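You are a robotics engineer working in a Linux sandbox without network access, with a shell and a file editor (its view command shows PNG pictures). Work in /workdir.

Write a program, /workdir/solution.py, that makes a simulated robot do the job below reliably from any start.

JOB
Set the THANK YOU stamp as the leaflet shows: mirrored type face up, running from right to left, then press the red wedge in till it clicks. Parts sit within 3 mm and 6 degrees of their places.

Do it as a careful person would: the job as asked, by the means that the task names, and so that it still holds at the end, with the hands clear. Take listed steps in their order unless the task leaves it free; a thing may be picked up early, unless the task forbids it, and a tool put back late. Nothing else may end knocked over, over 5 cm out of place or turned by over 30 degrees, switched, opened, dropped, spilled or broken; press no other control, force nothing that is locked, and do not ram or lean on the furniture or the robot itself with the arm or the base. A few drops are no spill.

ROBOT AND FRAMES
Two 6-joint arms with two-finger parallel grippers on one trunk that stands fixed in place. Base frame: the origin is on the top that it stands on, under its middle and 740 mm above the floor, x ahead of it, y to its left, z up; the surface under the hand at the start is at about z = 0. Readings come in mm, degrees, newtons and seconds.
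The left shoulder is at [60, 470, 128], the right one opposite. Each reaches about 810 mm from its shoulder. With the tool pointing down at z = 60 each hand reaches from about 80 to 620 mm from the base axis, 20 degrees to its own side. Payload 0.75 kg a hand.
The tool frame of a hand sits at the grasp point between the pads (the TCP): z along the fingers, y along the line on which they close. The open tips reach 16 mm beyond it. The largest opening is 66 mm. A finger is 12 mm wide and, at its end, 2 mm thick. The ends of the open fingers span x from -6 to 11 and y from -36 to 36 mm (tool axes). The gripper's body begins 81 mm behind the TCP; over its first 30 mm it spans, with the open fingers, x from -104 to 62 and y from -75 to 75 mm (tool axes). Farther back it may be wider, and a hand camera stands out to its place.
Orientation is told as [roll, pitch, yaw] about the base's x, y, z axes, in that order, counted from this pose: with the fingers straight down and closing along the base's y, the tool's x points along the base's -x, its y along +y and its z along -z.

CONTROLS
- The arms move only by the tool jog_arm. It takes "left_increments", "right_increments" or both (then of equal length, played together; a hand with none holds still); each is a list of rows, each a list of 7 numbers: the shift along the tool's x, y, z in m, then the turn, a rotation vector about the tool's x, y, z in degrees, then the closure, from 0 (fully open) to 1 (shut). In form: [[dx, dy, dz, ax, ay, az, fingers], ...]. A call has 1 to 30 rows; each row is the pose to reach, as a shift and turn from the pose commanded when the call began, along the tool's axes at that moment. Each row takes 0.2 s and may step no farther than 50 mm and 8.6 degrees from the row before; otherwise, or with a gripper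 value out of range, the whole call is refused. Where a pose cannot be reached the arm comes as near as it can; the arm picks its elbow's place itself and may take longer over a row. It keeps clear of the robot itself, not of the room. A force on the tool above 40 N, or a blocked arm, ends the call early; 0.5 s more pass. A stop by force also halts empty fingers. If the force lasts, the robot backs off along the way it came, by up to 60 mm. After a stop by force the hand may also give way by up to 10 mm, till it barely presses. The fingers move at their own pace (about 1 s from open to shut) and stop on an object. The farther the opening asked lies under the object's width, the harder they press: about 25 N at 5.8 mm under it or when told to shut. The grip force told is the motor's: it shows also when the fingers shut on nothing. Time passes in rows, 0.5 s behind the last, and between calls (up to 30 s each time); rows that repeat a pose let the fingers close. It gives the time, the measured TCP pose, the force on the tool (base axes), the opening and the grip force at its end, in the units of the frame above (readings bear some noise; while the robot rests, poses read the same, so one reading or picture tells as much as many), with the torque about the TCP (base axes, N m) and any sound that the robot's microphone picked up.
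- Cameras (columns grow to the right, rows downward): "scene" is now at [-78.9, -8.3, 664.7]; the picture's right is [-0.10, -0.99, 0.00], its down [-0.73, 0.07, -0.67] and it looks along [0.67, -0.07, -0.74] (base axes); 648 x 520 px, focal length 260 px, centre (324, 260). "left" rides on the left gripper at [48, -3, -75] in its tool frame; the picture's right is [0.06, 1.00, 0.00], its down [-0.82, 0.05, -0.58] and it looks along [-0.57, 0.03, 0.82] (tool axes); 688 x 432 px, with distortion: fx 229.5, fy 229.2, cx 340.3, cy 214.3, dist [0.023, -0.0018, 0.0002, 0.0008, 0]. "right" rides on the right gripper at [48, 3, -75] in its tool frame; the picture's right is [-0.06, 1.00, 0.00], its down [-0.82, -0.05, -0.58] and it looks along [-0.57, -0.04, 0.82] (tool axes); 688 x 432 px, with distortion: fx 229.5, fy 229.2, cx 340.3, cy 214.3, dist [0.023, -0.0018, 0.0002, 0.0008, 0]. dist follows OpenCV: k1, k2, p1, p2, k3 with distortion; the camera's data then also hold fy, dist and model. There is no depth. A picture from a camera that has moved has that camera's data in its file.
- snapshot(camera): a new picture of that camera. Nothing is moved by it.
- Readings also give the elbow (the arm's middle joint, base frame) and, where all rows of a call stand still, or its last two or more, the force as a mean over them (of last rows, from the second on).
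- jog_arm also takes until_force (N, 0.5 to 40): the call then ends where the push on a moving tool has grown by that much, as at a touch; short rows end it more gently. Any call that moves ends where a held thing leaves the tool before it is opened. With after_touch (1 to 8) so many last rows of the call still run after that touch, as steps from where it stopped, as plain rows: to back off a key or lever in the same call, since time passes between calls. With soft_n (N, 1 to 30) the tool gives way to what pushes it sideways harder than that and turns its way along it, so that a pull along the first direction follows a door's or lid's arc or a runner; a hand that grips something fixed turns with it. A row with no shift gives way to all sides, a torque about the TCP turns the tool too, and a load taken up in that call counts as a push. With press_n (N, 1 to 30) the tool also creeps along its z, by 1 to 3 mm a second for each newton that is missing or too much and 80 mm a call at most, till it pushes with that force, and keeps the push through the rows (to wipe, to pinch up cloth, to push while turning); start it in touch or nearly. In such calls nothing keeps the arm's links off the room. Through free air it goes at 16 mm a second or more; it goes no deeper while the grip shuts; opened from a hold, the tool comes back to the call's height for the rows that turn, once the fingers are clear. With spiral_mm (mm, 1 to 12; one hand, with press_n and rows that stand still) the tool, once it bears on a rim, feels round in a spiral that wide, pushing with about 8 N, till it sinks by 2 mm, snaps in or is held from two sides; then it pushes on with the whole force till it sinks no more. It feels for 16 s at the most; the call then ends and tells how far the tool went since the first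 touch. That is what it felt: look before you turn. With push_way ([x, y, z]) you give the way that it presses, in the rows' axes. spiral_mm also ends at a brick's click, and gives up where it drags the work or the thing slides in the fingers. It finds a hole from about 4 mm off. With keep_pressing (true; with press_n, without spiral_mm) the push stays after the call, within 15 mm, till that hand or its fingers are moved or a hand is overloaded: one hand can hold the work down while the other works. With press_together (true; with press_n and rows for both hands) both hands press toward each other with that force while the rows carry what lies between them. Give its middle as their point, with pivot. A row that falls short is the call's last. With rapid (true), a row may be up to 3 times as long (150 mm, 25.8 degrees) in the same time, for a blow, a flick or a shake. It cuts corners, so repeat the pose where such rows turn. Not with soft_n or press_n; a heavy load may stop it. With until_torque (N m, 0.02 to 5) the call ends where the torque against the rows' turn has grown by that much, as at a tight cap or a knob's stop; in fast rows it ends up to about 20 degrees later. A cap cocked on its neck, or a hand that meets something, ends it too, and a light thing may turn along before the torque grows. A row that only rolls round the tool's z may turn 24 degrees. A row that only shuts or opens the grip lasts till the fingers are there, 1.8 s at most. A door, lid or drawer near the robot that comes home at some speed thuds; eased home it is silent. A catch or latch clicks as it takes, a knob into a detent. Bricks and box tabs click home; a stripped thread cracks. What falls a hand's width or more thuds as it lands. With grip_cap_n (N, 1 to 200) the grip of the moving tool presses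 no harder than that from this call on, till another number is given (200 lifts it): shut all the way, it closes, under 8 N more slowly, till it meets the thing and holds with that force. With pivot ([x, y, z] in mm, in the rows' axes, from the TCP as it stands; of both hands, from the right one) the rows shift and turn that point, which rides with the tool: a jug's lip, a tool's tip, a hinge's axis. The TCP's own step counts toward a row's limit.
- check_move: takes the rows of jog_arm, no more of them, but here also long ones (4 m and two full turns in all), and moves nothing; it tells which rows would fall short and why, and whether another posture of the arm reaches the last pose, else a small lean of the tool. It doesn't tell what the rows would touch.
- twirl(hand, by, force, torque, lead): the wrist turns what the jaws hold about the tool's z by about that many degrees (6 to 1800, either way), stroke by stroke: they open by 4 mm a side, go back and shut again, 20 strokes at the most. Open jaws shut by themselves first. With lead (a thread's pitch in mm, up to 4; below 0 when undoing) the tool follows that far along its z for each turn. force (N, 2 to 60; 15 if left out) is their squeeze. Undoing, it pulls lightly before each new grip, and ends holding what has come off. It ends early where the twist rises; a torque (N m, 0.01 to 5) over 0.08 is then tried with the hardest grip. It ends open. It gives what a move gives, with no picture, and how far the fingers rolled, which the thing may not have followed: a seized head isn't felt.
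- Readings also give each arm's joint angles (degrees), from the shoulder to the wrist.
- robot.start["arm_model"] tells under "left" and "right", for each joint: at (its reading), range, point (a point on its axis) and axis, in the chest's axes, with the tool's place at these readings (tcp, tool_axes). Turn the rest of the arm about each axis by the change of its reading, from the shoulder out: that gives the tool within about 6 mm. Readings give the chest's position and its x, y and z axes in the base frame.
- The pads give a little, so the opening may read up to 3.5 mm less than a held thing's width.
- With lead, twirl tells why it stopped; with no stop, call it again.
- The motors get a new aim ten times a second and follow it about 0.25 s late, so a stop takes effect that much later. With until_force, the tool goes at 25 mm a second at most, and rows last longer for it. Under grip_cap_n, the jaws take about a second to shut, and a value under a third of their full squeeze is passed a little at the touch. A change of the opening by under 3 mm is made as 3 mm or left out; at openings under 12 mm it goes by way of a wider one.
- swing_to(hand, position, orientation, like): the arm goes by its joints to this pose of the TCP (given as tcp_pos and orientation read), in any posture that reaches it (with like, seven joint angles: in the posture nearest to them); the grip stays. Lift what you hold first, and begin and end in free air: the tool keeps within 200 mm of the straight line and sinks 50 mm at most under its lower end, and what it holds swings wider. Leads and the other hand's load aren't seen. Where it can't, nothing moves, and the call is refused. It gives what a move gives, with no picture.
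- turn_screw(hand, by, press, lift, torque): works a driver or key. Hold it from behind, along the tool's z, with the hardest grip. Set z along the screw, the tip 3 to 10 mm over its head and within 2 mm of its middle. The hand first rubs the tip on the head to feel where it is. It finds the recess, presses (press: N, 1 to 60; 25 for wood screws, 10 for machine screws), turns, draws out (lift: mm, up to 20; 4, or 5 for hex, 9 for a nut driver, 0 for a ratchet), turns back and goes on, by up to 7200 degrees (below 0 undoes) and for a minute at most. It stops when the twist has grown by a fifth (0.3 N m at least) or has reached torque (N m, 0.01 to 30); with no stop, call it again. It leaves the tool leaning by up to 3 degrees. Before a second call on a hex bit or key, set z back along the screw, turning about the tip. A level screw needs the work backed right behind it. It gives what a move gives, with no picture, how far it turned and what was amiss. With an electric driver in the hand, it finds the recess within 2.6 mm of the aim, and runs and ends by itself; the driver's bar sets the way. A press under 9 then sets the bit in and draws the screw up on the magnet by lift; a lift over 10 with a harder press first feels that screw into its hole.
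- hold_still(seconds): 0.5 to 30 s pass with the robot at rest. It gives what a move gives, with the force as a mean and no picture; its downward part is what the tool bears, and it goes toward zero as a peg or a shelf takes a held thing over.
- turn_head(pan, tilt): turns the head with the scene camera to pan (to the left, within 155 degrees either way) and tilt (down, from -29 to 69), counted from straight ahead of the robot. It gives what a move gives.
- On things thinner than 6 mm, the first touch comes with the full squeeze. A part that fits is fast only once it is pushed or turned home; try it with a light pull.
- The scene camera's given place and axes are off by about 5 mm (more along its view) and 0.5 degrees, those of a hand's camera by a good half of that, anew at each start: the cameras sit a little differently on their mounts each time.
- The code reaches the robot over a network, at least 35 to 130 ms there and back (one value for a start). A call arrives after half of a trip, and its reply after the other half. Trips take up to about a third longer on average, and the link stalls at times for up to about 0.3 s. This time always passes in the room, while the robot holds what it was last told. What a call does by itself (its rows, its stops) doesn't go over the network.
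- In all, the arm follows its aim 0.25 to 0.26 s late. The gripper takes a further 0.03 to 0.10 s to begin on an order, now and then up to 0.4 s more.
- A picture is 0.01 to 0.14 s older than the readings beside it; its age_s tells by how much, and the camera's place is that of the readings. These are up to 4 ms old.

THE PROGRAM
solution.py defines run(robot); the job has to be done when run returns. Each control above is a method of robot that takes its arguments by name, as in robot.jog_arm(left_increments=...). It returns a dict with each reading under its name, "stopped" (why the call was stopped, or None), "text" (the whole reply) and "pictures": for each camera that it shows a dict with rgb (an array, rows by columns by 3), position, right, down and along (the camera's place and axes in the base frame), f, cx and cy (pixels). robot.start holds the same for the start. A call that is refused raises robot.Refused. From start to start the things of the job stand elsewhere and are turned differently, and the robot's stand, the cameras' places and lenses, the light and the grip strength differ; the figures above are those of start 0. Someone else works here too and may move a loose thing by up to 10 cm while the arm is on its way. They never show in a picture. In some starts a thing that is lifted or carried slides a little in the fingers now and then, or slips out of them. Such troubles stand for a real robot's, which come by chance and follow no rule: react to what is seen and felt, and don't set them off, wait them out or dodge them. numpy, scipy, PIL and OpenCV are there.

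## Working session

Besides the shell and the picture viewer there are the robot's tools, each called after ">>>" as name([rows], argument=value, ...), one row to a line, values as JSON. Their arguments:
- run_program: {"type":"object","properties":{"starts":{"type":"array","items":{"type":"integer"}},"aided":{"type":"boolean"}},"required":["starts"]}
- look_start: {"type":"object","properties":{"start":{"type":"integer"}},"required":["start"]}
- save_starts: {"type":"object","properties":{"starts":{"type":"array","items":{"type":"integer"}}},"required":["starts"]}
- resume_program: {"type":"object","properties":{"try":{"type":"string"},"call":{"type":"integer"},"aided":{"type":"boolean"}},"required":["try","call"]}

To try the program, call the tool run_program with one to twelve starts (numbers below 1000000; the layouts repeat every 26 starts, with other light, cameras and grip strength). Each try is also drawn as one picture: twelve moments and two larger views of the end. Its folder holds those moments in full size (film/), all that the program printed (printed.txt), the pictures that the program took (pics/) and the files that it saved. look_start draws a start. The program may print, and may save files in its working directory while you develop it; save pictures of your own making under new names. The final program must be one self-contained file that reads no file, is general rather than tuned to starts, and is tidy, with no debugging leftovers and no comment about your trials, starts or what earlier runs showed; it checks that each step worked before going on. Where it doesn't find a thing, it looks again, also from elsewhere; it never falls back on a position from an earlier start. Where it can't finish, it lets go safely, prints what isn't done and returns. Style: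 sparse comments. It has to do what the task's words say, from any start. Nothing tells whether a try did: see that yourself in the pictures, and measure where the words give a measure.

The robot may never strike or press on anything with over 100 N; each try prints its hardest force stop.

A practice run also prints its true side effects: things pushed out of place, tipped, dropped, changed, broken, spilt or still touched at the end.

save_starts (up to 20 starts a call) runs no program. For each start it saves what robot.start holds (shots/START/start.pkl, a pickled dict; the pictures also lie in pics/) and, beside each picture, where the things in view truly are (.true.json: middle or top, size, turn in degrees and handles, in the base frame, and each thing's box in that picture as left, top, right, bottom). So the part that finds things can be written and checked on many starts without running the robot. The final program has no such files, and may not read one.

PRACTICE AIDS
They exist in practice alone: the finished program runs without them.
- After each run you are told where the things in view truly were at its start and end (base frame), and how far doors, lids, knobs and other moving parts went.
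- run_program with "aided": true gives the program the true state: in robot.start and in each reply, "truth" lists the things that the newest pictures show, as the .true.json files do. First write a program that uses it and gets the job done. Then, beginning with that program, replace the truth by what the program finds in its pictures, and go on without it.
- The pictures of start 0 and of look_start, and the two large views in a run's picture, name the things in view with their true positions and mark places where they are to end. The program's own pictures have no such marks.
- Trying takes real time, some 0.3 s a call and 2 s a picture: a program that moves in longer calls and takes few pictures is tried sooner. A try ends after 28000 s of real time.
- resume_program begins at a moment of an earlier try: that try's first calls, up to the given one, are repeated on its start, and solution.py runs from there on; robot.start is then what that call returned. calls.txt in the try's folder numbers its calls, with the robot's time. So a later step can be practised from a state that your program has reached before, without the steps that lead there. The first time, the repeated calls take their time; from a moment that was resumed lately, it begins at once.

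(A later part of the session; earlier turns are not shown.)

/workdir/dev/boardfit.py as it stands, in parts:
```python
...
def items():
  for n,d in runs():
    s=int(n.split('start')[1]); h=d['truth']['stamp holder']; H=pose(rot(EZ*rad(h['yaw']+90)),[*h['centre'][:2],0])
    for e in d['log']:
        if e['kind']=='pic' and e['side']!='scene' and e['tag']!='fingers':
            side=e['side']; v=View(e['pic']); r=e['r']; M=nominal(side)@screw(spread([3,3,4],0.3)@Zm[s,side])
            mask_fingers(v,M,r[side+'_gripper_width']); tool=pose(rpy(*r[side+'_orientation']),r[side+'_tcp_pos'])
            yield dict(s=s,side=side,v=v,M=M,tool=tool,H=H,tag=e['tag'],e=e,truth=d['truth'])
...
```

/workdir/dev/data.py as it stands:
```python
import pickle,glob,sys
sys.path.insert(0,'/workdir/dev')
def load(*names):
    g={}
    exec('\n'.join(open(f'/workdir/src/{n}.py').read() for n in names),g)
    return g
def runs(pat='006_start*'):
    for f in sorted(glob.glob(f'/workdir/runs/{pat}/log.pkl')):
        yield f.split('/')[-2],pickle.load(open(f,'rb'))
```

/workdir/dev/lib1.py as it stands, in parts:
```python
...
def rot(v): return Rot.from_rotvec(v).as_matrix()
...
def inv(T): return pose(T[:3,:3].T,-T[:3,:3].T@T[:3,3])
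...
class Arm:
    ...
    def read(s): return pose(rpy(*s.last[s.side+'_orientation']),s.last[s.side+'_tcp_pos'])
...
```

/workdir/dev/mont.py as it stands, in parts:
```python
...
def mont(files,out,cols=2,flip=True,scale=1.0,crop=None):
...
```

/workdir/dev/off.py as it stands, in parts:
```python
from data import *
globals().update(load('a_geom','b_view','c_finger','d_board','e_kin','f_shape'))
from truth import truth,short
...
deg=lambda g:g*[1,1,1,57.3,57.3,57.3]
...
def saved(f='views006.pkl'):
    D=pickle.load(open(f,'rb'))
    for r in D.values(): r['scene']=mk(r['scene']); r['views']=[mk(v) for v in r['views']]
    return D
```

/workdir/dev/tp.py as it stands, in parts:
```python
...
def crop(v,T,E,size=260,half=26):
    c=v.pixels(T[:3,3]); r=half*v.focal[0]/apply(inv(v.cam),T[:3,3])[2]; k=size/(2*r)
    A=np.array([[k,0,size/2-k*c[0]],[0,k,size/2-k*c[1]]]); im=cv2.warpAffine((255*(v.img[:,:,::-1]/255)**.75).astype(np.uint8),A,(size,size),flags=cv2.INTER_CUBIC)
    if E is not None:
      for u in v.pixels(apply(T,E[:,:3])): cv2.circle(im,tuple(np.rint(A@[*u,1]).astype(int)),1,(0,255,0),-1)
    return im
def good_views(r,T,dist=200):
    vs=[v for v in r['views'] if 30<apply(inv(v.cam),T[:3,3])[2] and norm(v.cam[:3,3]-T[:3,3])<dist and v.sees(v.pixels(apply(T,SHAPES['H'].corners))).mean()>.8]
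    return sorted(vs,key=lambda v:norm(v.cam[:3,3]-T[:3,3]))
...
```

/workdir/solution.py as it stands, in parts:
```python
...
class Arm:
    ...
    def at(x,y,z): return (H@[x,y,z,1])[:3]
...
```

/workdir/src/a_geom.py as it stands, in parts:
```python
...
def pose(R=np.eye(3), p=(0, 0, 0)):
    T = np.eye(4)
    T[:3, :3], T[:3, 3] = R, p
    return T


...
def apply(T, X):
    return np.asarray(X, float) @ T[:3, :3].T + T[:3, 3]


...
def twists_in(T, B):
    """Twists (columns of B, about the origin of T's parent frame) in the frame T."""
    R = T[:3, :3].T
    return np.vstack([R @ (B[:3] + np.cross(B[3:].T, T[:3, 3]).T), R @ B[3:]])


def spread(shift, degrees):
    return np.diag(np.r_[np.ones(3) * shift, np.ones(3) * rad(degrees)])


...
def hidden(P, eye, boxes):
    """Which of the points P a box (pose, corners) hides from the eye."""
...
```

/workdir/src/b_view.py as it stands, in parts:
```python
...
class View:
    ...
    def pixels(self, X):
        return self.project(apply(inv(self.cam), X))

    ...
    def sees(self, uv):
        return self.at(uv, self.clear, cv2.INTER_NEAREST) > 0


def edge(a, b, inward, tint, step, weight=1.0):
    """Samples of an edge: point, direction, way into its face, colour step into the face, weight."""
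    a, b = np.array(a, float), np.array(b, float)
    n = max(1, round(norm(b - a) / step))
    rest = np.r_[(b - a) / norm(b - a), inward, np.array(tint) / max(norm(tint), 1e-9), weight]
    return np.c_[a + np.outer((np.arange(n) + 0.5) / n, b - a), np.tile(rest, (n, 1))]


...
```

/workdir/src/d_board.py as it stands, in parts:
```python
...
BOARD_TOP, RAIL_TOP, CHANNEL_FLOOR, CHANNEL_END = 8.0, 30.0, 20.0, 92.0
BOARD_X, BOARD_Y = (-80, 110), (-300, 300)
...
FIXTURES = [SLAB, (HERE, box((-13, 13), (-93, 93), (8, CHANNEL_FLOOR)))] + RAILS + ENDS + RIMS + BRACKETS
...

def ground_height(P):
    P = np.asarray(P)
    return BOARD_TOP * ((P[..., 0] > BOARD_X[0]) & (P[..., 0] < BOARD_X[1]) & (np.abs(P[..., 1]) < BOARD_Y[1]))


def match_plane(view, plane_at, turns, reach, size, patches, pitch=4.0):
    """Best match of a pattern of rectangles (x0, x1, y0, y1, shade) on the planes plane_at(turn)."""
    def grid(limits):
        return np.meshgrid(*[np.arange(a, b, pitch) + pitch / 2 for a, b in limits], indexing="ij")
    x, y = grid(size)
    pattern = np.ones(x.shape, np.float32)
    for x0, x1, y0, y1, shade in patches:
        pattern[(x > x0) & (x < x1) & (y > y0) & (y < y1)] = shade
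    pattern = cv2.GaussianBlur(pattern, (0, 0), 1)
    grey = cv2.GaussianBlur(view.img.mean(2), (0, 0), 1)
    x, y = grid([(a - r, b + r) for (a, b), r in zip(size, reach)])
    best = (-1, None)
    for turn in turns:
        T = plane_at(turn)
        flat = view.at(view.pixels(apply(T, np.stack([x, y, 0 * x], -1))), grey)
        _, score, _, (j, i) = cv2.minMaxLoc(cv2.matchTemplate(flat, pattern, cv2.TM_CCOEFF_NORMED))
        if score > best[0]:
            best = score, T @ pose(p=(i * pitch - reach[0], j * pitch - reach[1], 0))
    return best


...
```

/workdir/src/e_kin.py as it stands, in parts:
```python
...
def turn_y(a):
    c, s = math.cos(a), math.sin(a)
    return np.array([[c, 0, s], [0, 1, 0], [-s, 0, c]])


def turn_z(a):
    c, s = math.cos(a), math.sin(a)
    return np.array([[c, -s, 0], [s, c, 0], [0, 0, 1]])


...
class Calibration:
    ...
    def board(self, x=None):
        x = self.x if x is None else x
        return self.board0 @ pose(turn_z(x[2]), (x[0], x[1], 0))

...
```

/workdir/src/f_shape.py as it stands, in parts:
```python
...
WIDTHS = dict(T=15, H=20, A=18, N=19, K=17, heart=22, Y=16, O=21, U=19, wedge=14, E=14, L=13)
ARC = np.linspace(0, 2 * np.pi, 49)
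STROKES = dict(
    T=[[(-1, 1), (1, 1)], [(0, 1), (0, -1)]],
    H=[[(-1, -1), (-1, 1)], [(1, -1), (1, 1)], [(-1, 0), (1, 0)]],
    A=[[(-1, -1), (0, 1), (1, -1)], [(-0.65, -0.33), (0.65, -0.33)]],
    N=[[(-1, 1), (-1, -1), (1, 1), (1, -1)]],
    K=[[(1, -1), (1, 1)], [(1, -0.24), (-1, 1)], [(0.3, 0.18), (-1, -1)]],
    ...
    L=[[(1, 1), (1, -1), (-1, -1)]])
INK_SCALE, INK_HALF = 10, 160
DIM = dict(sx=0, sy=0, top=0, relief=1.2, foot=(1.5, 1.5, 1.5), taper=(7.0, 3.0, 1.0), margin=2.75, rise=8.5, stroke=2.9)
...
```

```bash
cd /workdir/dev; cat > t3.py <<'E'
from tp import *
D=saved(); F=pickle.load(open('fits006.pkl','rb')); ims=[]
for n,name,T,tilt in F:
    if name=='wedge':
        vs=good_views(D[n],T,260)[:5]
        for v in (vs+vs)[:5]: ims.append(crop(v,T,None,size=280,half=22))
mont(ims,'a.png',cols=5)
E
python t3.py
```

```text
(no output)
```

View /workdir/dev/a.png

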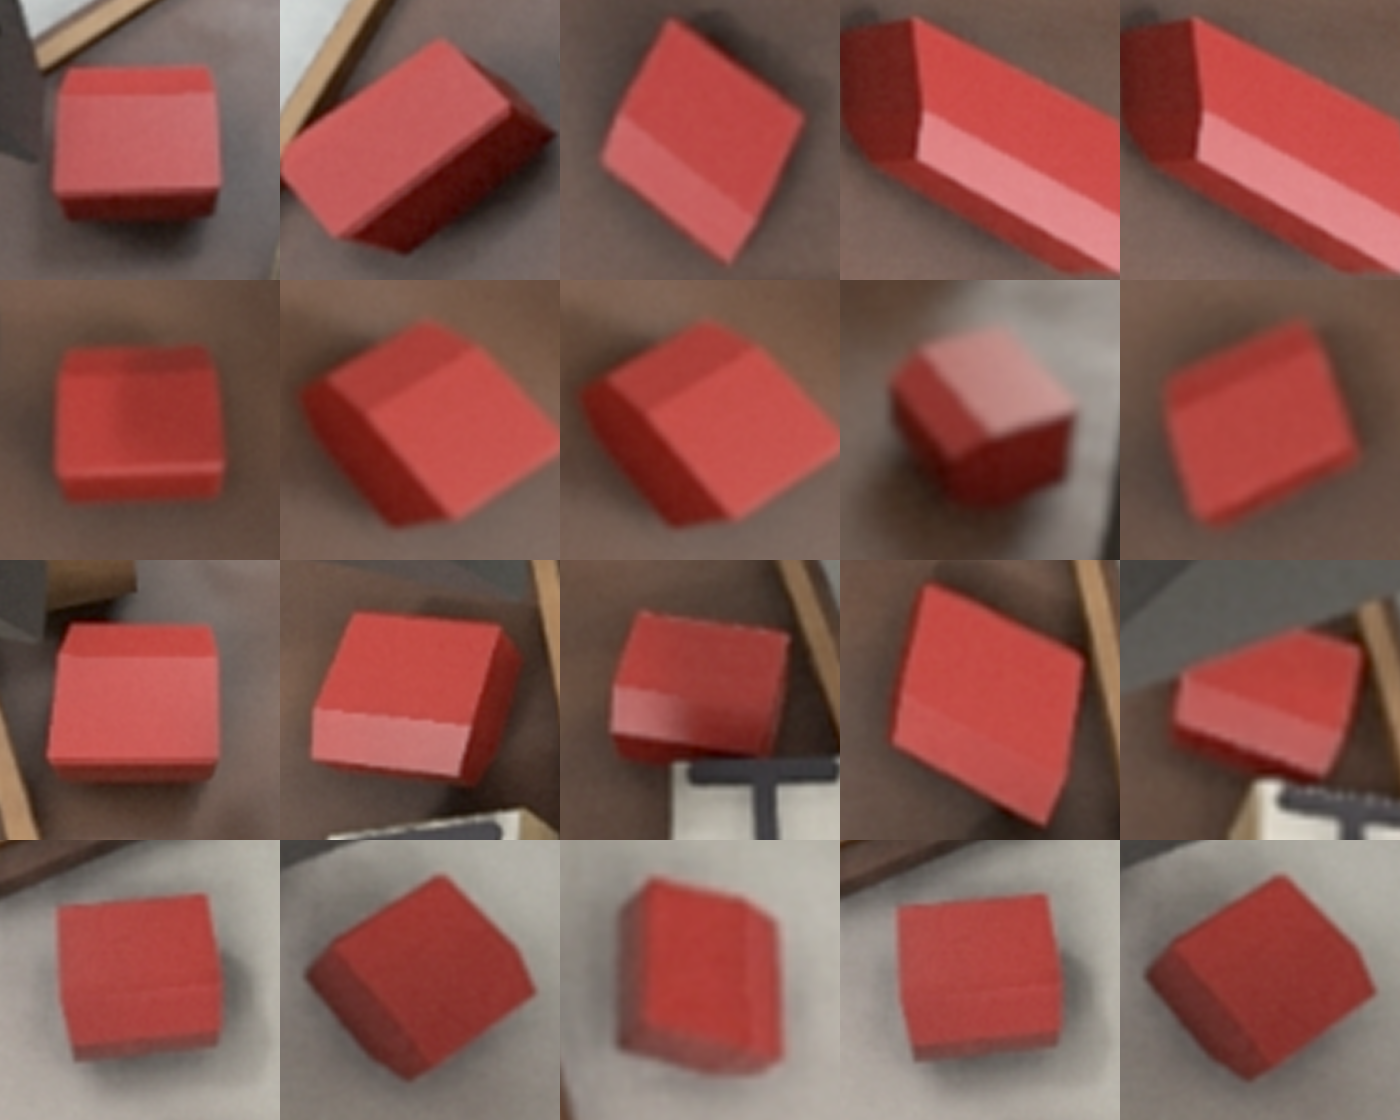

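```bash
cd /workdir; df -h . | tail -1; du -sh runs; ls runs/008_start3 runs/008_start3/pics | head -40; head -c 1500 runs/008_start3/calls.txt; cat runs/008_start3/pics/$(ls runs/008_start3/pics | grep json | sed -n 5p); python - <<'E'
import pickle
d=pickle.load(open('runs/008_start3/log.pkl','rb'))
print(d['log'][3]['r'])
print(d['start'].keys())
import cv2,numpy as np,glob
p=[e for e in d['log'] if e['kind']=='pic'][0]['pic']
print({k:v for k,v in p.items() if k!='rgb'})
for f in sorted(glob.glob('runs/008_start3/pics/*.png'))[:5]:
    im=cv2.imread(f)[:,:,::-1]; print(f,im.shape==p['rgb'].shape and np.abs(im.astype(int)-p['rgb']).max())
E
```

```text
/dev/vda        252G  2.1G   80G   3% /
355M	runs
runs/008_start3:
calls.txt
film
film.png
log.pkl
pics
printed.txt
solution.py

runs/008_start3/pics:
000_left.json
000_left.png
000_right.json
000_right.png
000_scene.json
000_scene.png
002_left.json
002_left.png
004_right.json
004_right.png
007_left.json
007_left.png
009_left.json
009_left.png
016_left.json
016_left.png
021_left.json
021_left.png
027_left.json
027_left.png
032_left.json
032_left.png
039_left.json
039_left.png
045_right.json
045_right.png
047_right.json
047_right.png
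054_right.json
054_right.png
1 1.9 s swing_to
2 1.9 s snapshot
3 3.5 s swing_to
4 3.6 s snapshot
5 6.9 s jog_arm
6 7.0 s snapshot
7 8.9 s jog_arm
8 9.0 s snapshot
9 10.0 s jog_arm
10 10.9 s jog_arm
11 11.9 s jog_arm
12 12.8 s jog_arm
13 13.8 s jog_arm
14 13.8 s snapshot
15 15.2 s jog_arm
16 17.0 s jog_arm
17 18.9 s jog_arm
18 19.0 s snapshot
19 20.0 s jog_arm
20 20.9 s jog_arm
21 21.9 s jog_arm
22 22.9 s jog_arm
23 23.8 s jog_arm
24 23.9 s snapshot
25 25.3 s jog_arm
26 27.9 s jog_arm
27 29.9 s jog_arm
28 29.9 s snapshot
29 30.9 s jog_arm
30 31.8 s jog_arm
31 32.8 s jog_arm
32 33.8 s jog_arm
33 34.7 s jog_arm
34 34.8 s snapshot
35 36.1 s jog_arm
36 39.5 s jog_arm
37 42.9 s jog_arm
38 42.9 s snapshot
39 44.9 s jog_arm
40 44.9 s snapshot
41 45.9 s jog_arm
42 46.9 s jog_arm
43 47.8 s jog_arm
44 48.8 s jog_arm
45 49.7 s jog_arm
46 49.8 s snapshot
47 51.1 s jog_arm
48 52.9 s jog_arm
49 55.1 s jog_arm
50 55.1 s snapshot
51 56.1 s jog_arm
52 57.0 s jog_arm
53 58.0 s jog_arm
54 59.0 s jog_arm
55 59.9 s jog_arm
56 60.0 s snapshot
57 61.3 s jog_arm
58 63.9 s jog_arm
59 65.8 s jog_arm
60 65.9 s snapshot
61 66.9 s jog_arm
62 67.8 s jog_arm
63 68.8 s jog_arm
64 69.7 s jog_arm
65 70.7 s jog_arm
66 70.8 s snapshot
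67 72.1 s jog_arm
68 75.7 s jog_arm
69 77.4 s jog_arm
70 78.4 s jog_arm
71 79.6 s jog_arm
72 80.7 s jog_arm
73 81.5 s jog_arm
74 82.2 s jog_arm
75 83.0 s jog_arm
76 83.8 s jog_arm
77 84.5 s jog_arm
78 85.3 s jog_arm
79 86.0 s jog_arm
80 86.8 s jog_arm
81 88.0 s jog_arm
82 89.1 s jog_arm
83 90.3 s jog_arm
84 91{"position": [187.3, -395.6, 313.3], "right": [-0.3665, 0.9304, -0.0007], "down": [0.7654, 0.3018, 0.5684], "along": [0.529, 0.2078, -0.8227], "f": 229.5, "cx": 340.3, "cy": 214.3, "fy": 229.2, "dist": [0.023, -0.0018, 0.0002, 0.0008, 0], "model": "radial", "age_s": 0.017}{'stopped': None, 'text': 'time: 3.5\nleft_tcp_pos: [229.7, 379.9, 237.5]\nleft_orientation: [-0.1, 0.8, -24.8]\nleft_wrist_force: [2.7, -2.9, 3.7]\nleft_wrist_torque: [0.12, 0.09, 0.05]\nleft_gripper_width: 65.9\nleft_finger_force: 0.1\nleft_joint angles: [27.9, -31.2, 0.0, 117.0, 0.1, 94.9, 3.0]\nleft_elbow: [-32.0, 519.1, 416.0]\nright_tcp_pos: [231.8, -378.0, 238.1]\nright_orientation: [0.0, 0.4, 24.9]\nright_wrist_force: [4.1, 2.3, 2.1]\nright_wrist_torque: [0.12, -0.12, -0.02]\nright_gripper_width: 65.9\nright_finger_force: 0.0\nright_joint angles: [28.2, -30.9, 0.0, 116.7, 0.0, 94.7, 3.2]\nright_elbow: [-30.9, -519.1, 415.9]\nchest position: [0.0, -0.1, 127.8]\nchest axes: [[1.0, -0.0001, 0.0], [0.0001, 1.0, 0.0], [0.0, 0.0, 1.0]]\nhead pan, tilt: [-1.0, 67.6]', 'time': 3.5, 'left_tcp_pos': [229.7, 379.9, 237.5], 'left_orientation': [-0.1, 0.8, -24.8], 'left_wrist_force': [2.7, -2.9, 3.7], 'left_wrist_torque': [0.12, 0.09, 0.05], 'left_gripper_width': 65.9, 'left_finger_force': 0.1, 'left_joint angles': [27.9, -31.2, 0.0, 117.0, 0.1, 94.9, 3.0], 'left_elbow': [-32.0, 519.1, 416.0], 'right_tcp_pos': [231.8, -378.0, 238.1], 'right_orientation': [0.0, 0.4, 24.9], 'right_wrist_force': [4.1, 2.3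, 2.1], 'right_wrist_torque': [0.12, -0.12, -0.02], 'right_gripper_width': 65.9, 'right_finger_force': 0.0, 'right_joint angles': [28.2, -30.9, 0.0, 116.7, 0.0, 94.7, 3.2], 'right_elbow': [-30.9, -519.1, 415.9], 'chest position': [0.0, -0.1, 127.8], 'chest axes': [[1.0, -0.0001, 0.0], [0.0001, 1.0, 0.0], [0.0, 0.0, 1.0]], 'head pan, tilt': [-1.0, 67.6], 'truth': [{'name': 'letter t block', 'centre': [155.0, 356.0, 12.0], 'size': [15.0, 24.0, 25.0], 'yaw': -118.0, 'tilt': 0, 'foot_top_z': [0.0, 25.0]}, {'name': 'letter h block', 'centre': [231.0, -241.0, 20.0], 'size': [20.0, 24.0, 25.0], 'yaw': -114.0, 'tilt': 0, 'foot_top_z': [8.0, 33.0]}, {'name': 'letter a block', 'centre': [48.0, -277.0, 9.0], 'size': [18.0, 24.0, 25.0], 'yaw': -69.0, 'tilt': 90, 'foot_top_z': [0.0, 18.0]}, {'name': 'letter n block', 'centre': [293.0, 312.0, 12.0], 'size': [19.0, 24.0, 25.0], 'yaw': 150.0, 'tilt': 0, 'foot_top_z': [0.0, 25.0]}, {'name': 'letter k block', 'centre': [48.0, -234.0, 9.0], 'size': [17.0, 24.0, 25.0], 'yaw': 36.0, 'tilt': 90, 'foot_top_z': [0.0, 17.0]}, {'name': 'heart block', 'centre': [57.0, 204.0, 16.0], 'size': [22.0, 24.0, 25.0], 'yaw': 172.0, 'tilt': 24, 'foot_top_z': [0.0, 31.0]}, {'name': 'letter y block', 'centre': [218.0, 280.0, 20.0], 'size': [16.0, 24.0, 25.0], 'yaw': -139.0, 'tilt': 0, 'foot_top_z': [8.0, 33.0]}, {'name': 'letter o block', 'centre': [278.0, 216.0, 12.0], 'size': [21.0, 24.0, 25.0], 'yaw': 152.0, 'tilt': 0, 'foot_top_z': [0.0, 25.0]}, {'name': 'letter u block', 'centre': [189.0, -248.0, 20.0], 'size': [19.0, 24.0, 25.0], 'yaw': 54.0, 'tilt': 0, 'foot_top_z': [8.0, 33.0]}, {'name': 'locking wedge', 'centre': [166.0, -183.0, 15.0], 'size': [14.0, 24.0, 21.0], 'yaw': 12.0, 'tilt': 90, 'foot_top_z': [8.0, 22.0]}, {'name': 'letter l block', 'centre':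 [207.0, -206.0, 20.0], 'size': [13.0, 24.0, 25.0], 'yaw': -87.0, 'tilt': 0, 'foot_top_z': [8.0, 33.0]}, {'name': 'letter e block', 'centre': [127.0, 220.0, 20.0], 'size': [14.0, 24.0, 25.0], 'yaw': -95.0, 'tilt': 0, 'foot_top_z': [8.0, 33.0]}, {'name': 'leaflet', 'centre': [430.0, 127.0, 133.0], 'size': [420.0, 193.0, 265.0], 'yaw': -87.0, 'tilt': 0, 'foot_top_z': [0.0, 265.0]}, {'name': 'stamp holder', 'centre': [152.0, 7.0, 19.0], 'size': [202.0, 46.0, 22.0], 'yaw': -90.0, 'tilt': 0, 'foot_top_z': [8.0, 30.0]}]}
dict_keys(['stopped', 'text', 'time', 'left_tcp_pos', 'left_orientation', 'left_wrist_force', 'left_wrist_torque', 'left_gripper_width', 'left_finger_force', 'left_joint angles', 'left_elbow', 'right_tcp_pos', 'right_orientation', 'right_wrist_force', 'right_wrist_torque', 'right_gripper_width', 'right_finger_force', 'right_joint angles', 'right_elbow', 'chest position', 'chest axes', 'head pan, tilt', 'truth', 'pictures', 'arm_model'])
{'position': array([187.4, 396.8, 313.7]), 'right': array([ 3.661e-01,  9.306e-01, -2.000e-04]), 'down': array([ 0.7683, -0.3022,  0.5643]), 'along': array([ 0.5251, -0.2067, -0.8256]), 'f': 229.5, 'cx': 340.3, 'cy': 214.3, 'fy': 229.2, 'dist': array([ 0.023 , -0.0018,  0.0002,  0.0008,  0.    ]), 'model': 'radial', 'age_s': 0.033}
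runs/008_start3/pics/000_left.png 216
runs/008_start3/pics/000_right.png 204
runs/008_start3/pics/000_scene.png False
runs/008_start3/pics/002_left.png 0
runs/008_start3/pics/004_right.png 218
```

```bash
cd /workdir; python - <<'E'
s=open('src/f_shape.py').read()
s=s[:s.index('INK_SCALE, INK_HALF')]+'''INK_SCALE, INK_HALF = 10, 250
RELIEF, INK_DEPTH = 2.0, 1.1
FOOT, TAPER = (0.8, 1.1, 1.1), (6.5, 3.0, 1.0)


def draw_ink(name):
    ink = np.zeros((2 * INK_HALF + 1,) * 2, np.uint8)
    if name == "heart":
        y = 2.5 + 13 * np.cos(ARC) - 5 * np.cos(2 * ARC) - 2 * np.cos(3 * ARC) - np.cos(4 * ARC)
        curve = 0.6 * np.c_[16 * np.sin(ARC) ** 3, y]
        return cv2.fillPoly(ink, [np.rint(curve * INK_SCALE + INK_HALF).astype(np.int32)], 1)
    for line in STROKES[name]:
        curve = np.array(line) * [WIDTHS[name] / 2 - 2.8, 8.4]
        cv2.polylines(ink, [np.rint(curve * INK_SCALE + INK_HALF).astype(np.int32)], False, 1, round(2.7 * INK_SCALE))
    return ink


class Shape:
    def __init__(self, name):
        self.name, self.typed = name, name != "wedge"
        self.half = np.array([WIDTHS[name], 24, 25 if self.typed else 21]) / 2
        self.box = np.array([-self.half, self.half])
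        self.twofold = name in ("H", "N", "O", "wedge")
        x, y, z = self.half
        self.face_z = z - RELIEF * self.typed
        rise, dx, dy = FOOT if self.typed else TAPER
        rings = [(x - dx, y - dy, -z), (x, y, rise - z), (x, y, self.face_z)]
        self.corners = np.array([(a * s, b * t, c) for a, b, c in rings for s, t in ((-1, -1), (1, -1), (1, 1), (-1, 1))])
        faces = [(8, 9, 10, 11), (3, 2, 1, 0)] + [(k + i, k + (i + 1) % 4, k + 4 + (i + 1) % 4, k + 4 + i)
                                                  for k in (0, 4) for i in range(4)]
        loops = self.corners[np.array(faces)]
        self.middles = loops.mean(1)
        self.normals = np.cross(loops[:, 2] - loops[:, 0], loops[:, 3] - loops[:, 1])
        self.normals /= norm(self.normals, axis=1, keepdims=True)
        owner = {(f[i - 1], f[i]): n for n, f in enumerate(faces) for i in range(4)}
        body, between = [], []
        for (a, b), n in owner.items():
            if a < b:
                body.append(edge(self.corners[a], self.corners[b], EZ, ANY, 2.5))
                between += [sorted((n, owner[b, a]))] * len(body[-1])
        self.body, self.between = np.vstack(body), np.array(between)
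        self.body[:, 6:9] = -self.body[:, :3] / norm(self.body[:, :3], axis=1, keepdims=True)
        if self.typed:
            ink = draw_ink(name)
            self.letter = self.trace(ink)
            self.ink = cv2.GaussianBlur(ink.astype(np.float32), (0, 0), 0.7 * INK_SCALE)
            u, v = np.meshgrid(np.arange(1 - x, x - 0.9), np.arange(1 - y, y - 0.9))
            self.face = np.c_[u.ravel(), v.ravel(), np.full(u.size, z - INK_DEPTH)]

    @staticmethod
    def trace(ink):
        out = []
        for c in cv2.findContours(ink, cv2.RETR_LIST, cv2.CHAIN_APPROX_NONE)[0]:
            c = (c[:, 0] - INK_HALF) / INK_SCALE
            t = (np.roll(c, -4, 0) - np.roll(c, 4, 0))[::18]
            t /= norm(t, axis=1, keepdims=True)
            zero = np.zeros(len(t))
            dark = np.tile(DARK, (len(t), 1)) / 3 ** 0.5
            out.append(np.c_[c[::18], zero, t, zero, t[:, 1], -t[:, 0], zero, dark, zero + 1])
        return np.vstack(out)

    def shade(self, P):
        return -self.ink[tuple(np.rint(P[:, 1::-1].T * INK_SCALE + INK_HALF).astype(int))]

    def edges(self, view, T, others=()):
        """The edges that the view should show, each with the colour step against what lies behind it."""
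        eye = apply(inv(T), view.cam[:3, 3])
        facing = ((eye - self.middles) * self.normals).sum(1) / norm(eye)
        shown = (facing > 0.02)[self.between]
        outline = shown.sum(1) == 1
        E = self.body.copy()
        P = apply(T, E[:, :3])
        ray = P - view.cam[:3, 3]
        on_board = over_board(P + ray * (BOARD_TOP - P[:, 2:]) / np.minimum(ray[:, 2:], -1e-3))
        tints = [(-0.15, -0.42, -0.89), (0.7, 0.68, 0.2)] if self.typed else [(0.1, -0.72, -0.68), (0.86, -0.4, -0.3)]
        E[outline, 9:12] = np.array(tints)[on_board[outline].astype(int)]
        if self.typed:
            at_plate = (self.between[:, 0] == 0) & shown[:, 0]
            E[at_plate & outline, 9:12] = 3 ** -0.5
            E[at_plate & ~outline, 6:12] = [0, 0, 0, -0.2, 0.2, 0.96]
            E[at_plate & ~outline, 6:8] = -E[at_plate & ~outline, :2] / 12
            L = self.letter.copy()
            L[:, 2] = np.where(((eye - L[:, :3]) * L[:, 6:9]).sum(1) > 0, self.half[2] - 0.3, self.face_z)
            E = np.vstack([E[np.where(at_plate, on_board | ~outline, outline)], L[:len(L) * (facing[0] > 0.25)]])
        else:
            crease = (self.normals[self.between].prod(1).sum(1) < 0.95) & (facing > 0.15)[self.between].all(1)
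            E[crease, 12] = 0.5
            E = E[outline | crease]
        return E[~hidden(apply(T, E[:, :3]), view.cam[:3, 3], others)]

    def likeness(self, view, T, others=()):
        """How well the type face matches the picture; None where the picture doesn't show that face."""
        eye = view.cam[:3, 3]
        if not self.typed or (eye - T[:3, 3]) @ T[:3, 2] < 0.35 * norm(eye - T[:3, 3]):
            return None
        P = apply(T, self.face)
        uv = view.pixels(P)
        shown = view.sees(uv) & ~hidden(P, eye, others)
        if shown.mean() < 0.6:
            return None
        seen, model = view.at(uv[shown])[:, 1], self.shade(self.face[shown])
        return float(np.mean((seen - seen.mean()) * model) / (model.std() * math.hypot(seen.std(), 6)))


SHAPES = {name: Shape(name) for name in WIDTHS}
'''
open('src/f_shape.py','w').write(s)
s=open('src/d_board.py').read()
a=s.index('def ground_height'); b=s.index('def match_plane')
s=s[:a]+'''def over_board(P):
    return (P[..., 0] > BOARD_X[0]) & (P[..., 0] < BOARD_X[1]) & (np.abs(P[..., 1]) < BOARD_Y[1])


def ground_height(p):
    return max([0.0] + [hi[2] for _, (lo, hi) in FIXTURES[:4] if np.all((p[:2] > lo[:2]) & (p[:2] < hi[:2]))])


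'''+s[b:]
open('src/d_board.py','w').write(s)
E
cat > src/g_find.py <<'E'


# Finding the parts

LEVELS = np.array([0, BOARD_TOP, CHANNEL_FLOOR, RAIL_TOP])
STANCES = [np.eye(3), turn_y(-np.pi / 2), rot(EX * np.pi / 2), turn_y(np.pi), turn_y(np.pi / 2), rot(-EX * np.pi / 2)]
SLANTS = [turn_z(rad(a)) @ turn_y(rad(tilt)) for tilt, step in ((27, 45), (58, 30), (90, 15)) for a in range(0, 360, step)]
PITCH, SPAN, SLACK = 1.25, 13, 9


def square(n):
    u, v = np.meshgrid(*[np.arange(-n, n + 1) * PITCH] * 2)
    return np.stack([u, v, 0 * u], -1)


def letter_templates():
    keys, patterns, masks = [], [], []
    for shape in SHAPES.values():
        for a in range(0, (180 if shape.twofold else 360) * shape.typed, 15):
            P = square(SPAN).reshape(-1, 3) @ turn_z(rad(a))
            mask = np.all(np.abs(P) < shape.half - 0.5, 1)
            pattern = (shape.shade(P) - shape.shade(P)[mask].mean()) * mask
            keys.append((shape, turn_z(rad(a))))
            patterns.append(pattern / norm(pattern))
            masks.append(mask)
    return keys, np.array(patterns, np.float32).T, np.array(masks, np.float32).T


TEMPLATES, PATTERNS, MASKS = letter_templates()


def hue(img):
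    """Above 0 for bare wood, below 0 for red, about 0 for the table and the board."""
    h = np.log(cv2.GaussianBlur(img, (0, 0), 0.8) + 12) @ np.array([-0.35, 1, -0.65], np.float32)
    return h - np.median(h[img.max(2) > 70])


class Part:
    """A shape fitted to some views, starting from a guess of its pose."""

    def __init__(self, shape, views, guess, B, others, search=0):
        self.shape, self.name, self.views = shape, shape.name, views
        fit = Fit(views, lambda v, T: shape.edges(v, T, others), guess, B, search)
        self.T, self.quality, self.mass = fit.T, fit.quality, fit.mass
        matches = [m for m in (shape.likeness(v, self.T, others) for v in views) if m is not None]
        self.match = min(matches, default=None)
        self.score = self.quality + (self.match or 0)

    @property
    def solid(self):
        return self.T, self.shape.box

    @property
    def place(self):
        return self.T[:3, 3]

    def sure(self):
        if self.match is None:
            return self.quality > 0.4 and self.mass > 12
        return self.match > 0.66 and self.quality > 0.3

    def settled(self, others):
        """The same part refitted flat on what it stands on, if it nearly stands so."""
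        k = np.argmax(np.abs(self.T[2, :3]))
        tilt = np.cross(self.T[:3, k] * np.sign(self.T[2, k]), EZ)
        rise = min(LEVELS + self.shape.half[k] - self.place[2], key=abs)
        if norm(tilt) > rad(6) or abs(rise) > 2.5:
            return self
        guess = pose(rot(tilt) @ self.T[:3, :3], self.place + rise * EZ)
        flat = Part(self.shape, self.views, guess, upright_spread(guess, [1.5, 1.5, 0.15], [0.2, 0.2, 2]), others)
        return flat if flat.quality > 0.85 * self.quality else self


def upright_spread(T, shift, degrees):
    return twists_in(pose(T[:3, :3]), spread(shift, degrees))


def put_on_ray(view, shape, R, through):
    """The pose in which the shape, turned by R, rests on the ground with its middle on the ray through a point."""
    eye, p = view.cam[:3, 3], through
    for _ in range(2):
        z = ground_height(p) - (shape.corners @ R[2]).min()
        p = eye + (through - eye) * (z - eye[2]) / (through[2] - eye[2])
    return pose(R, p)


def letter_guesses(view, seed, slants):
    out = []
    toward = (view.cam[:3, 3] - seed) / norm(view.cam[:3, 3] - seed)
    count = MASKS.sum(0)
    for R in (R for R in slants if R[:, 2] @ toward > 0.3):
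        plane = pose(R, seed + R[:, 2] * (12.5 - INK_DEPTH))
        flat = view.at(view.pixels(apply(plane, square(SPAN + SLACK))))[..., 1]
        windows = np.lib.stride_tricks.sliding_window_view(flat - flat.mean(), (2 * SPAN + 1,) * 2)
        windows = windows.reshape(-1, len(PATTERNS))
        score = windows @ PATTERNS / np.sqrt(windows ** 2 @ MASKS - (windows @ MASKS) ** 2 / count + 60 * count)
        for k in np.argsort(-score.max(0))[:4]:
            shape, turn = TEMPLATES[k]
            middle = seed + R @ square(SLACK).reshape(-1, 3)[score[:, k].argmax()]
            out.append((score[:, k].max(), shape, put_on_ray(view, shape, R @ turn, middle)))
    return [g[1:] for g in sorted(out, key=lambda g: -g[0])[:8] if g[0] > 0.5]


def read_letter(view, seed, others):
    """The block near the seed whose type face the view shows, or None."""
    found = []
    for slants in ([np.eye(3)], SLANTS):
        for shape, T in letter_guesses(view, seed, slants):
            part = Part(shape, [view], T, upright_spread(T, [2.5, 2.5, 4], 8), others, 10)
            found.append(Part(shape, [view], part.T, spread(2, 4), others))
        found = [p for p in found if p.match and p.sure()]
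        best = max(found, key=lambda p: p.score, default=None)
        if best and best.match > 0.85 and best.quality > 0.5:
            break
    return best and best.settled(others)


def colour_blob(view, seed, sign, others):
    """The middle of the red (sign -1) or wooden (sign 1) patch at the seed, and its area."""
    if not hasattr(view, "hue"):
        view.hue = hue(view.img)
    ray = seed - view.cam[:3, 3]
    across = np.linalg.svd(ray[None])[2][1:]
    grid = square(14).reshape(-1, 3)[:, :2] @ across
    grid = grid[norm(grid, axis=1) < 18]
    area = 0
    for _ in range(3):
        uv = view.pixels(seed + grid)
        hit = (view.at(uv, view.hue) * sign > 0.1) & view.sees(uv)
        hit &= ~hidden(seed + grid + 0.2 * ray, view.cam[:3, 3], others)
        area = hit.sum() * PITCH ** 2
        seed = seed + grid[hit].mean(0) if area else seed
    return seed, area


def match_outline(shapes, views, seed, others):
    """The part that best explains the outline at the seed in the views, or None."""
    middle, area = colour_blob(views[-1], seed, 1 if shapes[0].typed else -1, others)
    if area < 150:
        return None
    found = []
    for shape in shapes:
        for R in STANCES[:4 if shape.twofold else 6]:
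            for a in range(0, 360, 20):
                T = put_on_ray(views[-1], shape, turn_z(rad(a)) @ R, middle)
                found.append(Part(shape, views, T, upright_spread(T, [2, 2, 1], [3, 3, 8]), others))
    found = sorted((p for p in found if p.match is None), key=lambda p: -p.quality)[:8]
    found = [Part(p.shape, views, p.T, spread(2.5, 10), others, 10) for p in found]
    found = [Part(p.shape, views, p.T, spread(2, 4), others).settled(others) for p in found]
    return max((p for p in found if p.sure()), key=lambda p: p.quality, default=None)
E
cd dev; sed -i "s/'e_kin','f_shape'))/'e_kin','f_shape','g_find'))/" off.py
cat > t4.py <<'E'
from tp import *
D=saved(); F=pickle.load(open('fits006.pkl','rb')); rng=np.random.default_rng(0); ims=[]
def err(p,T):
    e=[deg(gap(p.T,T@pose(turn_z(a)))) for a in ((0,np.pi) if p.shape.twofold else (0,))]
    e=min(e,key=lambda g:norm(g[3:])); return norm(e[:3]),norm(e[3:])
n_ok=0
for n,name,T,tilt in F:
    vs=good_views(D[n],T,260)[:7]
    others=[(t,SHAPES[m].box) for k,m,t,_ in F if k==n and m!=name]
    s=''
    for v in vs:
        seed=T[:3,3]+rng.normal(0,3,3); t=time.time()
        p=read_letter(v,seed,[])
        if name=='wedge' and not p: p=match_outline([SHAPES['wedge']],[v],seed,[])
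        d=v.cam[:3,3]-T[:3,3]; c=d@T[:3,2]/norm(d)
        s+=' | %3d %.1f '%(norm(d),c)+('-' if p is None else ('' if p.name==name else '!!'+p.name)+'%.2f %.2f'%(p.match or 0,p.quality)+(' E%.0f/%.0f'%err(p,T) if err(p,T)[0]>1.5 or err(p,T)[1]>4 else ''))
    print(n[9:],name,tilt,s,'%.1fs'%(time.time()-t))
E
time python t4.py
```

```text
1 T 23  | 129 0.9 0.92 0.55 E2/8 | 145 0.9 0.96 0.60 | 233 0.7 0.85 0.61 E12/49 0.3s
1 H 0  | 137 1.0 0.93 0.73 | 146 0.9 0.91 0.76 | 181 0.7 0.91 0.75 | 210 1.0 0.96 0.90 | 240 0.9 0.94 0.79 0.1s
1 A 0  | 142 0.9 0.93 0.79 | 172 0.8 0.91 0.75 | 172 0.7 0.78 0.58 | 176 0.8 0.88 0.73 | 223 0.7 0.85 0.72 | 224 0.9 0.96 0.80 0.1s
1 N 0  | 141 0.9 0.88 0.66 | 162 0.8 0.89 0.65 | 180 0.7 0.87 0.64 | 211 1.0 0.96 0.76 | 227 0.5 0.86 0.60 | 237 0.7 !!A0.75 0.37 E4/165 | 237 0.7 !!A0.76 0.37 E4/164 0.2s
1 K 0  | 147 0.9 0.95 0.70 | 185 0.8 0.94 0.64 | 243 0.6 0.86 0.80 | 245 0.9 0.97 0.76 0.1s
1 heart 0  | 137 0.9 0.97 0.56 | 171 0.8 0.96 0.57 | 172 0.8 0.95 0.42 | 219 1.0 0.95 0.49 E2/9 0.2s
1 Y 0  | 142 0.9 0.97 0.74 | 160 0.9 0.92 0.53 | 209 0.6 0.94 0.77 | 230 0.9 0.97 0.64 | 234 0.6 0.90 0.63 0.1s
1 O 0  | 139 0.9 0.93 0.79 | 203 0.7 0.87 0.63 | 255 0.8 0.97 0.71 0.1s
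1 U 0  | 130 1.0 0.87 0.65 E3/2 | 145 0.9 0.95 0.59 | 151 0.9 0.90 0.59 E2/1 | 159 0.8 0.89 0.59 E3/6 | 214 1.0 0.95 0.77 | 227 0.7 0.85 0.66 | 227 0.7 0.85 0.66 0.1s
1 wedge 90  | 140 0.4 0.00 0.55 E3/90 | 182 0.6 0.00 0.51 | 211 -0.1 0.00 0.75 | 231 -0.5 0.00 0.71 | 231 -0.5 0.00 0.71 0.5s
1 E 0  | 141 0.9 0.87 0.67 | 209 1.0 0.94 0.77 | 216 0.6 0.83 0.57 | 219 0.7 0.84 0.72 | 219 0.7 0.84 0.72 | 234 0.5 0.76 0.55 0.2s
1 L 0  | 143 0.9 0.95 0.75 | 147 0.9 0.93 0.79 | 154 0.8 0.89 0.74 | 209 1.0 0.96 0.86 | 241 0.8 0.92 0.77 | 250 0.6 0.86 0.65 | 250 0.6 0.86 0.65 0.1s
14 T 90  | 140 -0.3 - 0.3s
14 H 0  | 137 1.0 0.95 0.52 E2/7 | 144 0.9 0.95 0.61 | 150 0.9 0.95 0.57 | 188 0.7 0.92 0.57 | 217 0.6 0.85 0.55 | 232 0.9 0.94 0.56 0.1s
14 A 0  | 140 0.9 0.96 0.56 | 151 0.9 0.94 0.59 | 163 0.8 0.94 0.61 | 244 0.9 0.93 0.55 0.1s
14 N 0  | 140 0.9 0.93 0.77 | 221 1.0 0.94 0.70 0.1s
14 K 0  | 139 0.8 0.90 0.78 | 140 0.9 0.91 0.70 | 153 0.8 0.90 0.59 | 189 0.7 0.85 0.55 | 213 1.0 0.93 0.72 | 252 0.6 0.81 0.61 | 252 0.6 0.81 0.61 0.3s
14 heart 0  | 144 0.9 0.97 0.53 | 162 0.8 0.95 0.66 | 227 0.9 0.97 0.62 | 240 0.6 0.93 0.69 0.1s
14 Y 0  | 140 0.9 0.92 0.81 | 156 0.8 0.87 0.68 | 168 0.7 0.88 0.79 | 198 0.8 0.89 0.75 | 198 0.8 0.89 0.75 | 206 0.6 0.85 0.74 | 213 1.0 0.96 0.81 E3/4 0.1s
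14 O 90  | 138 -0.1 !!L0.77 0.31 E8/91 | 217 -0.1 !!L0.75 0.42 E11/119 | 223 -0.7 - 0.3s
14 U 0  | 142 0.9 0.93 0.55 | 181 0.7 0.91 0.58 | 230 0.9 0.95 0.67 E3/2 | 240 0.9 0.94 0.59 0.1s
14 wedge 90  | 133 0.4 0.00 0.61 E4/93 | 202 -0.1 0.00 0.61 | 202 -0.1 0.00 0.62 | 211 -0.4 - | 217 0.2 0.00 0.62 0.4s
14 L 0  | 138 0.9 0.95 0.80 | 191 0.7 0.86 0.70 | 206 1.0 0.94 0.76 | 208 0.6 0.85 0.71 | 239 0.9 0.86 0.69 | 244 0.6 - | 244 0.6 - 0.2s
14 E 0  | 136 0.9 0.88 0.69 | 184 0.6 0.82 0.74 | 211 1.0 0.94 0.83 | 226 0.7 0.84 0.71 | 226 0.7 0.84 0.71 | 238 0.5 0.82 0.57 0.2s
20 T 0  | 136 0.9 0.95 0.82 | 213 0.9 0.94 0.88 | 247 0.7 0.87 0.72 0.1s
20 H 0  | 122 0.9 0.93 0.67 | 126 1.0 0.95 0.79 | 136 0.9 0.89 0.70 | 214 0.9 0.94 0.71 0.1s
20 A 0  | 135 0.9 0.88 0.58 | 135 0.9 0.95 0.65 | 226 0.9 0.93 0.52 | 254 0.8 0.95 0.76 0.1s
20 N 0  | 129 1.0 0.96 0.62 E3/1 | 130 0.9 0.93 0.67 | 179 0.7 0.94 0.69 | 207 0.6 0.93 0.75 | 244 0.8 0.92 0.70 0.1s
20 K 0  | 128 1.0 0.96 0.81 | 130 1.0 0.94 0.63 | 143 0.8 0.86 0.49 | 205 1.0 0.97 0.89 0.1s
20 heart 0  | 133 0.9 0.99 0.65 | 150 0.9 0.97 0.58 | 245 0.9 0.98 0.62 0.1s
20 Y 0  | 135 0.9 0.95 0.76 | 211 0.6 0.87 0.71 | 225 0.9 0.96 0.72 0.1s
20 O 18  | 131 1.0 0.94 0.54 E3/13 | 138 0.8 0.86 0.58 E3/10 | 139 1.0 0.93 0.60 E3/6 | 164 0.7 0.93 0.59 | 236 0.7 0.94 0.69 E4/2 0.1s
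20 U 0  | 137 0.9 0.95 0.75 | 217 1.0 0.97 0.71 0.1s
20 wedge 90  | 123 0.3 0.00 0.53 E1/176 | 135 -0.2 0.00 0.60 | 155 -0.5 0.00 0.62 E2/96 | 204 -0.1 0.00 0.80 E1/5 | 229 -0.5 !!L0.72 0.35 E10/150 0.2s
20 L 0  | 130 1.0 0.94 0.74 | 132 0.9 0.89 0.65 | 159 0.8 0.88 0.78 | 172 0.7 0.80 0.73 | 200 1.0 0.96 0.82 | 234 0.8 0.93 0.81 0.1s
20 E 0  | 135 0.9 0.90 0.72 | 206 1.0 0.95 0.84 | 227 0.7 0.84 0.75 | 227 0.7 0.84 0.75 | 235 0.4 0.77 0.67 | 241 0.5 0.79 0.60 0.3s
4 T 0  | 143 0.9 0.96 0.83 | 192 0.7 0.77 0.60 | 208 0.8 0.91 0.75 | 208 0.8 0.91 0.75 | 215 0.5 0.79 0.73 | 221 0.8 0.89 0.75 | 223 1.0 0.96 0.77 0.1s
4 H 0  | 129 1.0 0.93 0.72 | 142 0.9 0.89 0.66 | 186 0.6 0.84 0.55 | 187 0.8 0.91 0.76 | 187 0.8 0.91 0.76 | 215 0.9 0.95 0.80 | 244 0.5 0.82 0.55 0.2s
4 A 0  | 136 0.9 0.93 0.64 | 188 0.8 0.89 0.69 | 188 0.8 0.89 0.69 | 207 1.0 0.96 0.85 E2/1 0.1s
4 N 0  | 183 1.0 0.93 0.69 | 211 0.7 0.82 0.49 | 247 0.9 0.94 0.50 E4/1 0.2s
4 K 0  | 135 0.9 0.93 0.79 | 139 0.9 0.92 0.67 | 165 0.7 0.86 0.74 | 201 1.0 0.95 0.77 | 218 0.9 0.94 0.81 | 253 0.6 0.83 0.64 | 253 0.6 0.83 0.64 0.2s
4 heart 0  | 145 0.9 0.96 0.54 | 214 0.8 0.96 0.53 | 237 0.9 0.97 0.46 0.1s
4 Y 22  | 147 0.8 0.94 0.48 | 198 0.4 - | 216 0.9 0.94 0.80 E6/22 | 236 0.7 0.83 0.80 E10/49 0.2s
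4 O 0  | 142 0.9 0.93 0.65 | 244 0.9 0.94 0.54 E0/13 | 250 0.9 0.96 0.71 0.1s
4 U 0  | 137 0.9 0.91 0.72 | 155 0.8 0.84 0.56 | 207 1.0 0.97 0.81 E4/1 0.1s
4 wedge 90  | 133 -0.4 0.00 0.73 | 169 -0.0 0.00 0.78 | 248 0.3 0.00 0.74 0.4s
4 L 0  | 140 0.9 0.94 0.81 | 142 0.9 0.93 0.74 | 203 1.0 0.96 0.83 | 207 0.5 0.82 0.77 | 213 0.6 0.84 0.76 | 255 0.7 0.81 0.72 0.2s
4 E 0  | 140 1.0 0.90 0.74 | 148 0.9 0.88 0.62 | 214 1.0 0.94 0.76 | 220 0.7 0.85 0.73 | 220 0.7 0.85 0.72 | 235 0.5 0.74 0.59 0.2s
real	0m30.937s
user	0m57.592s
sys	0m0.942s
```

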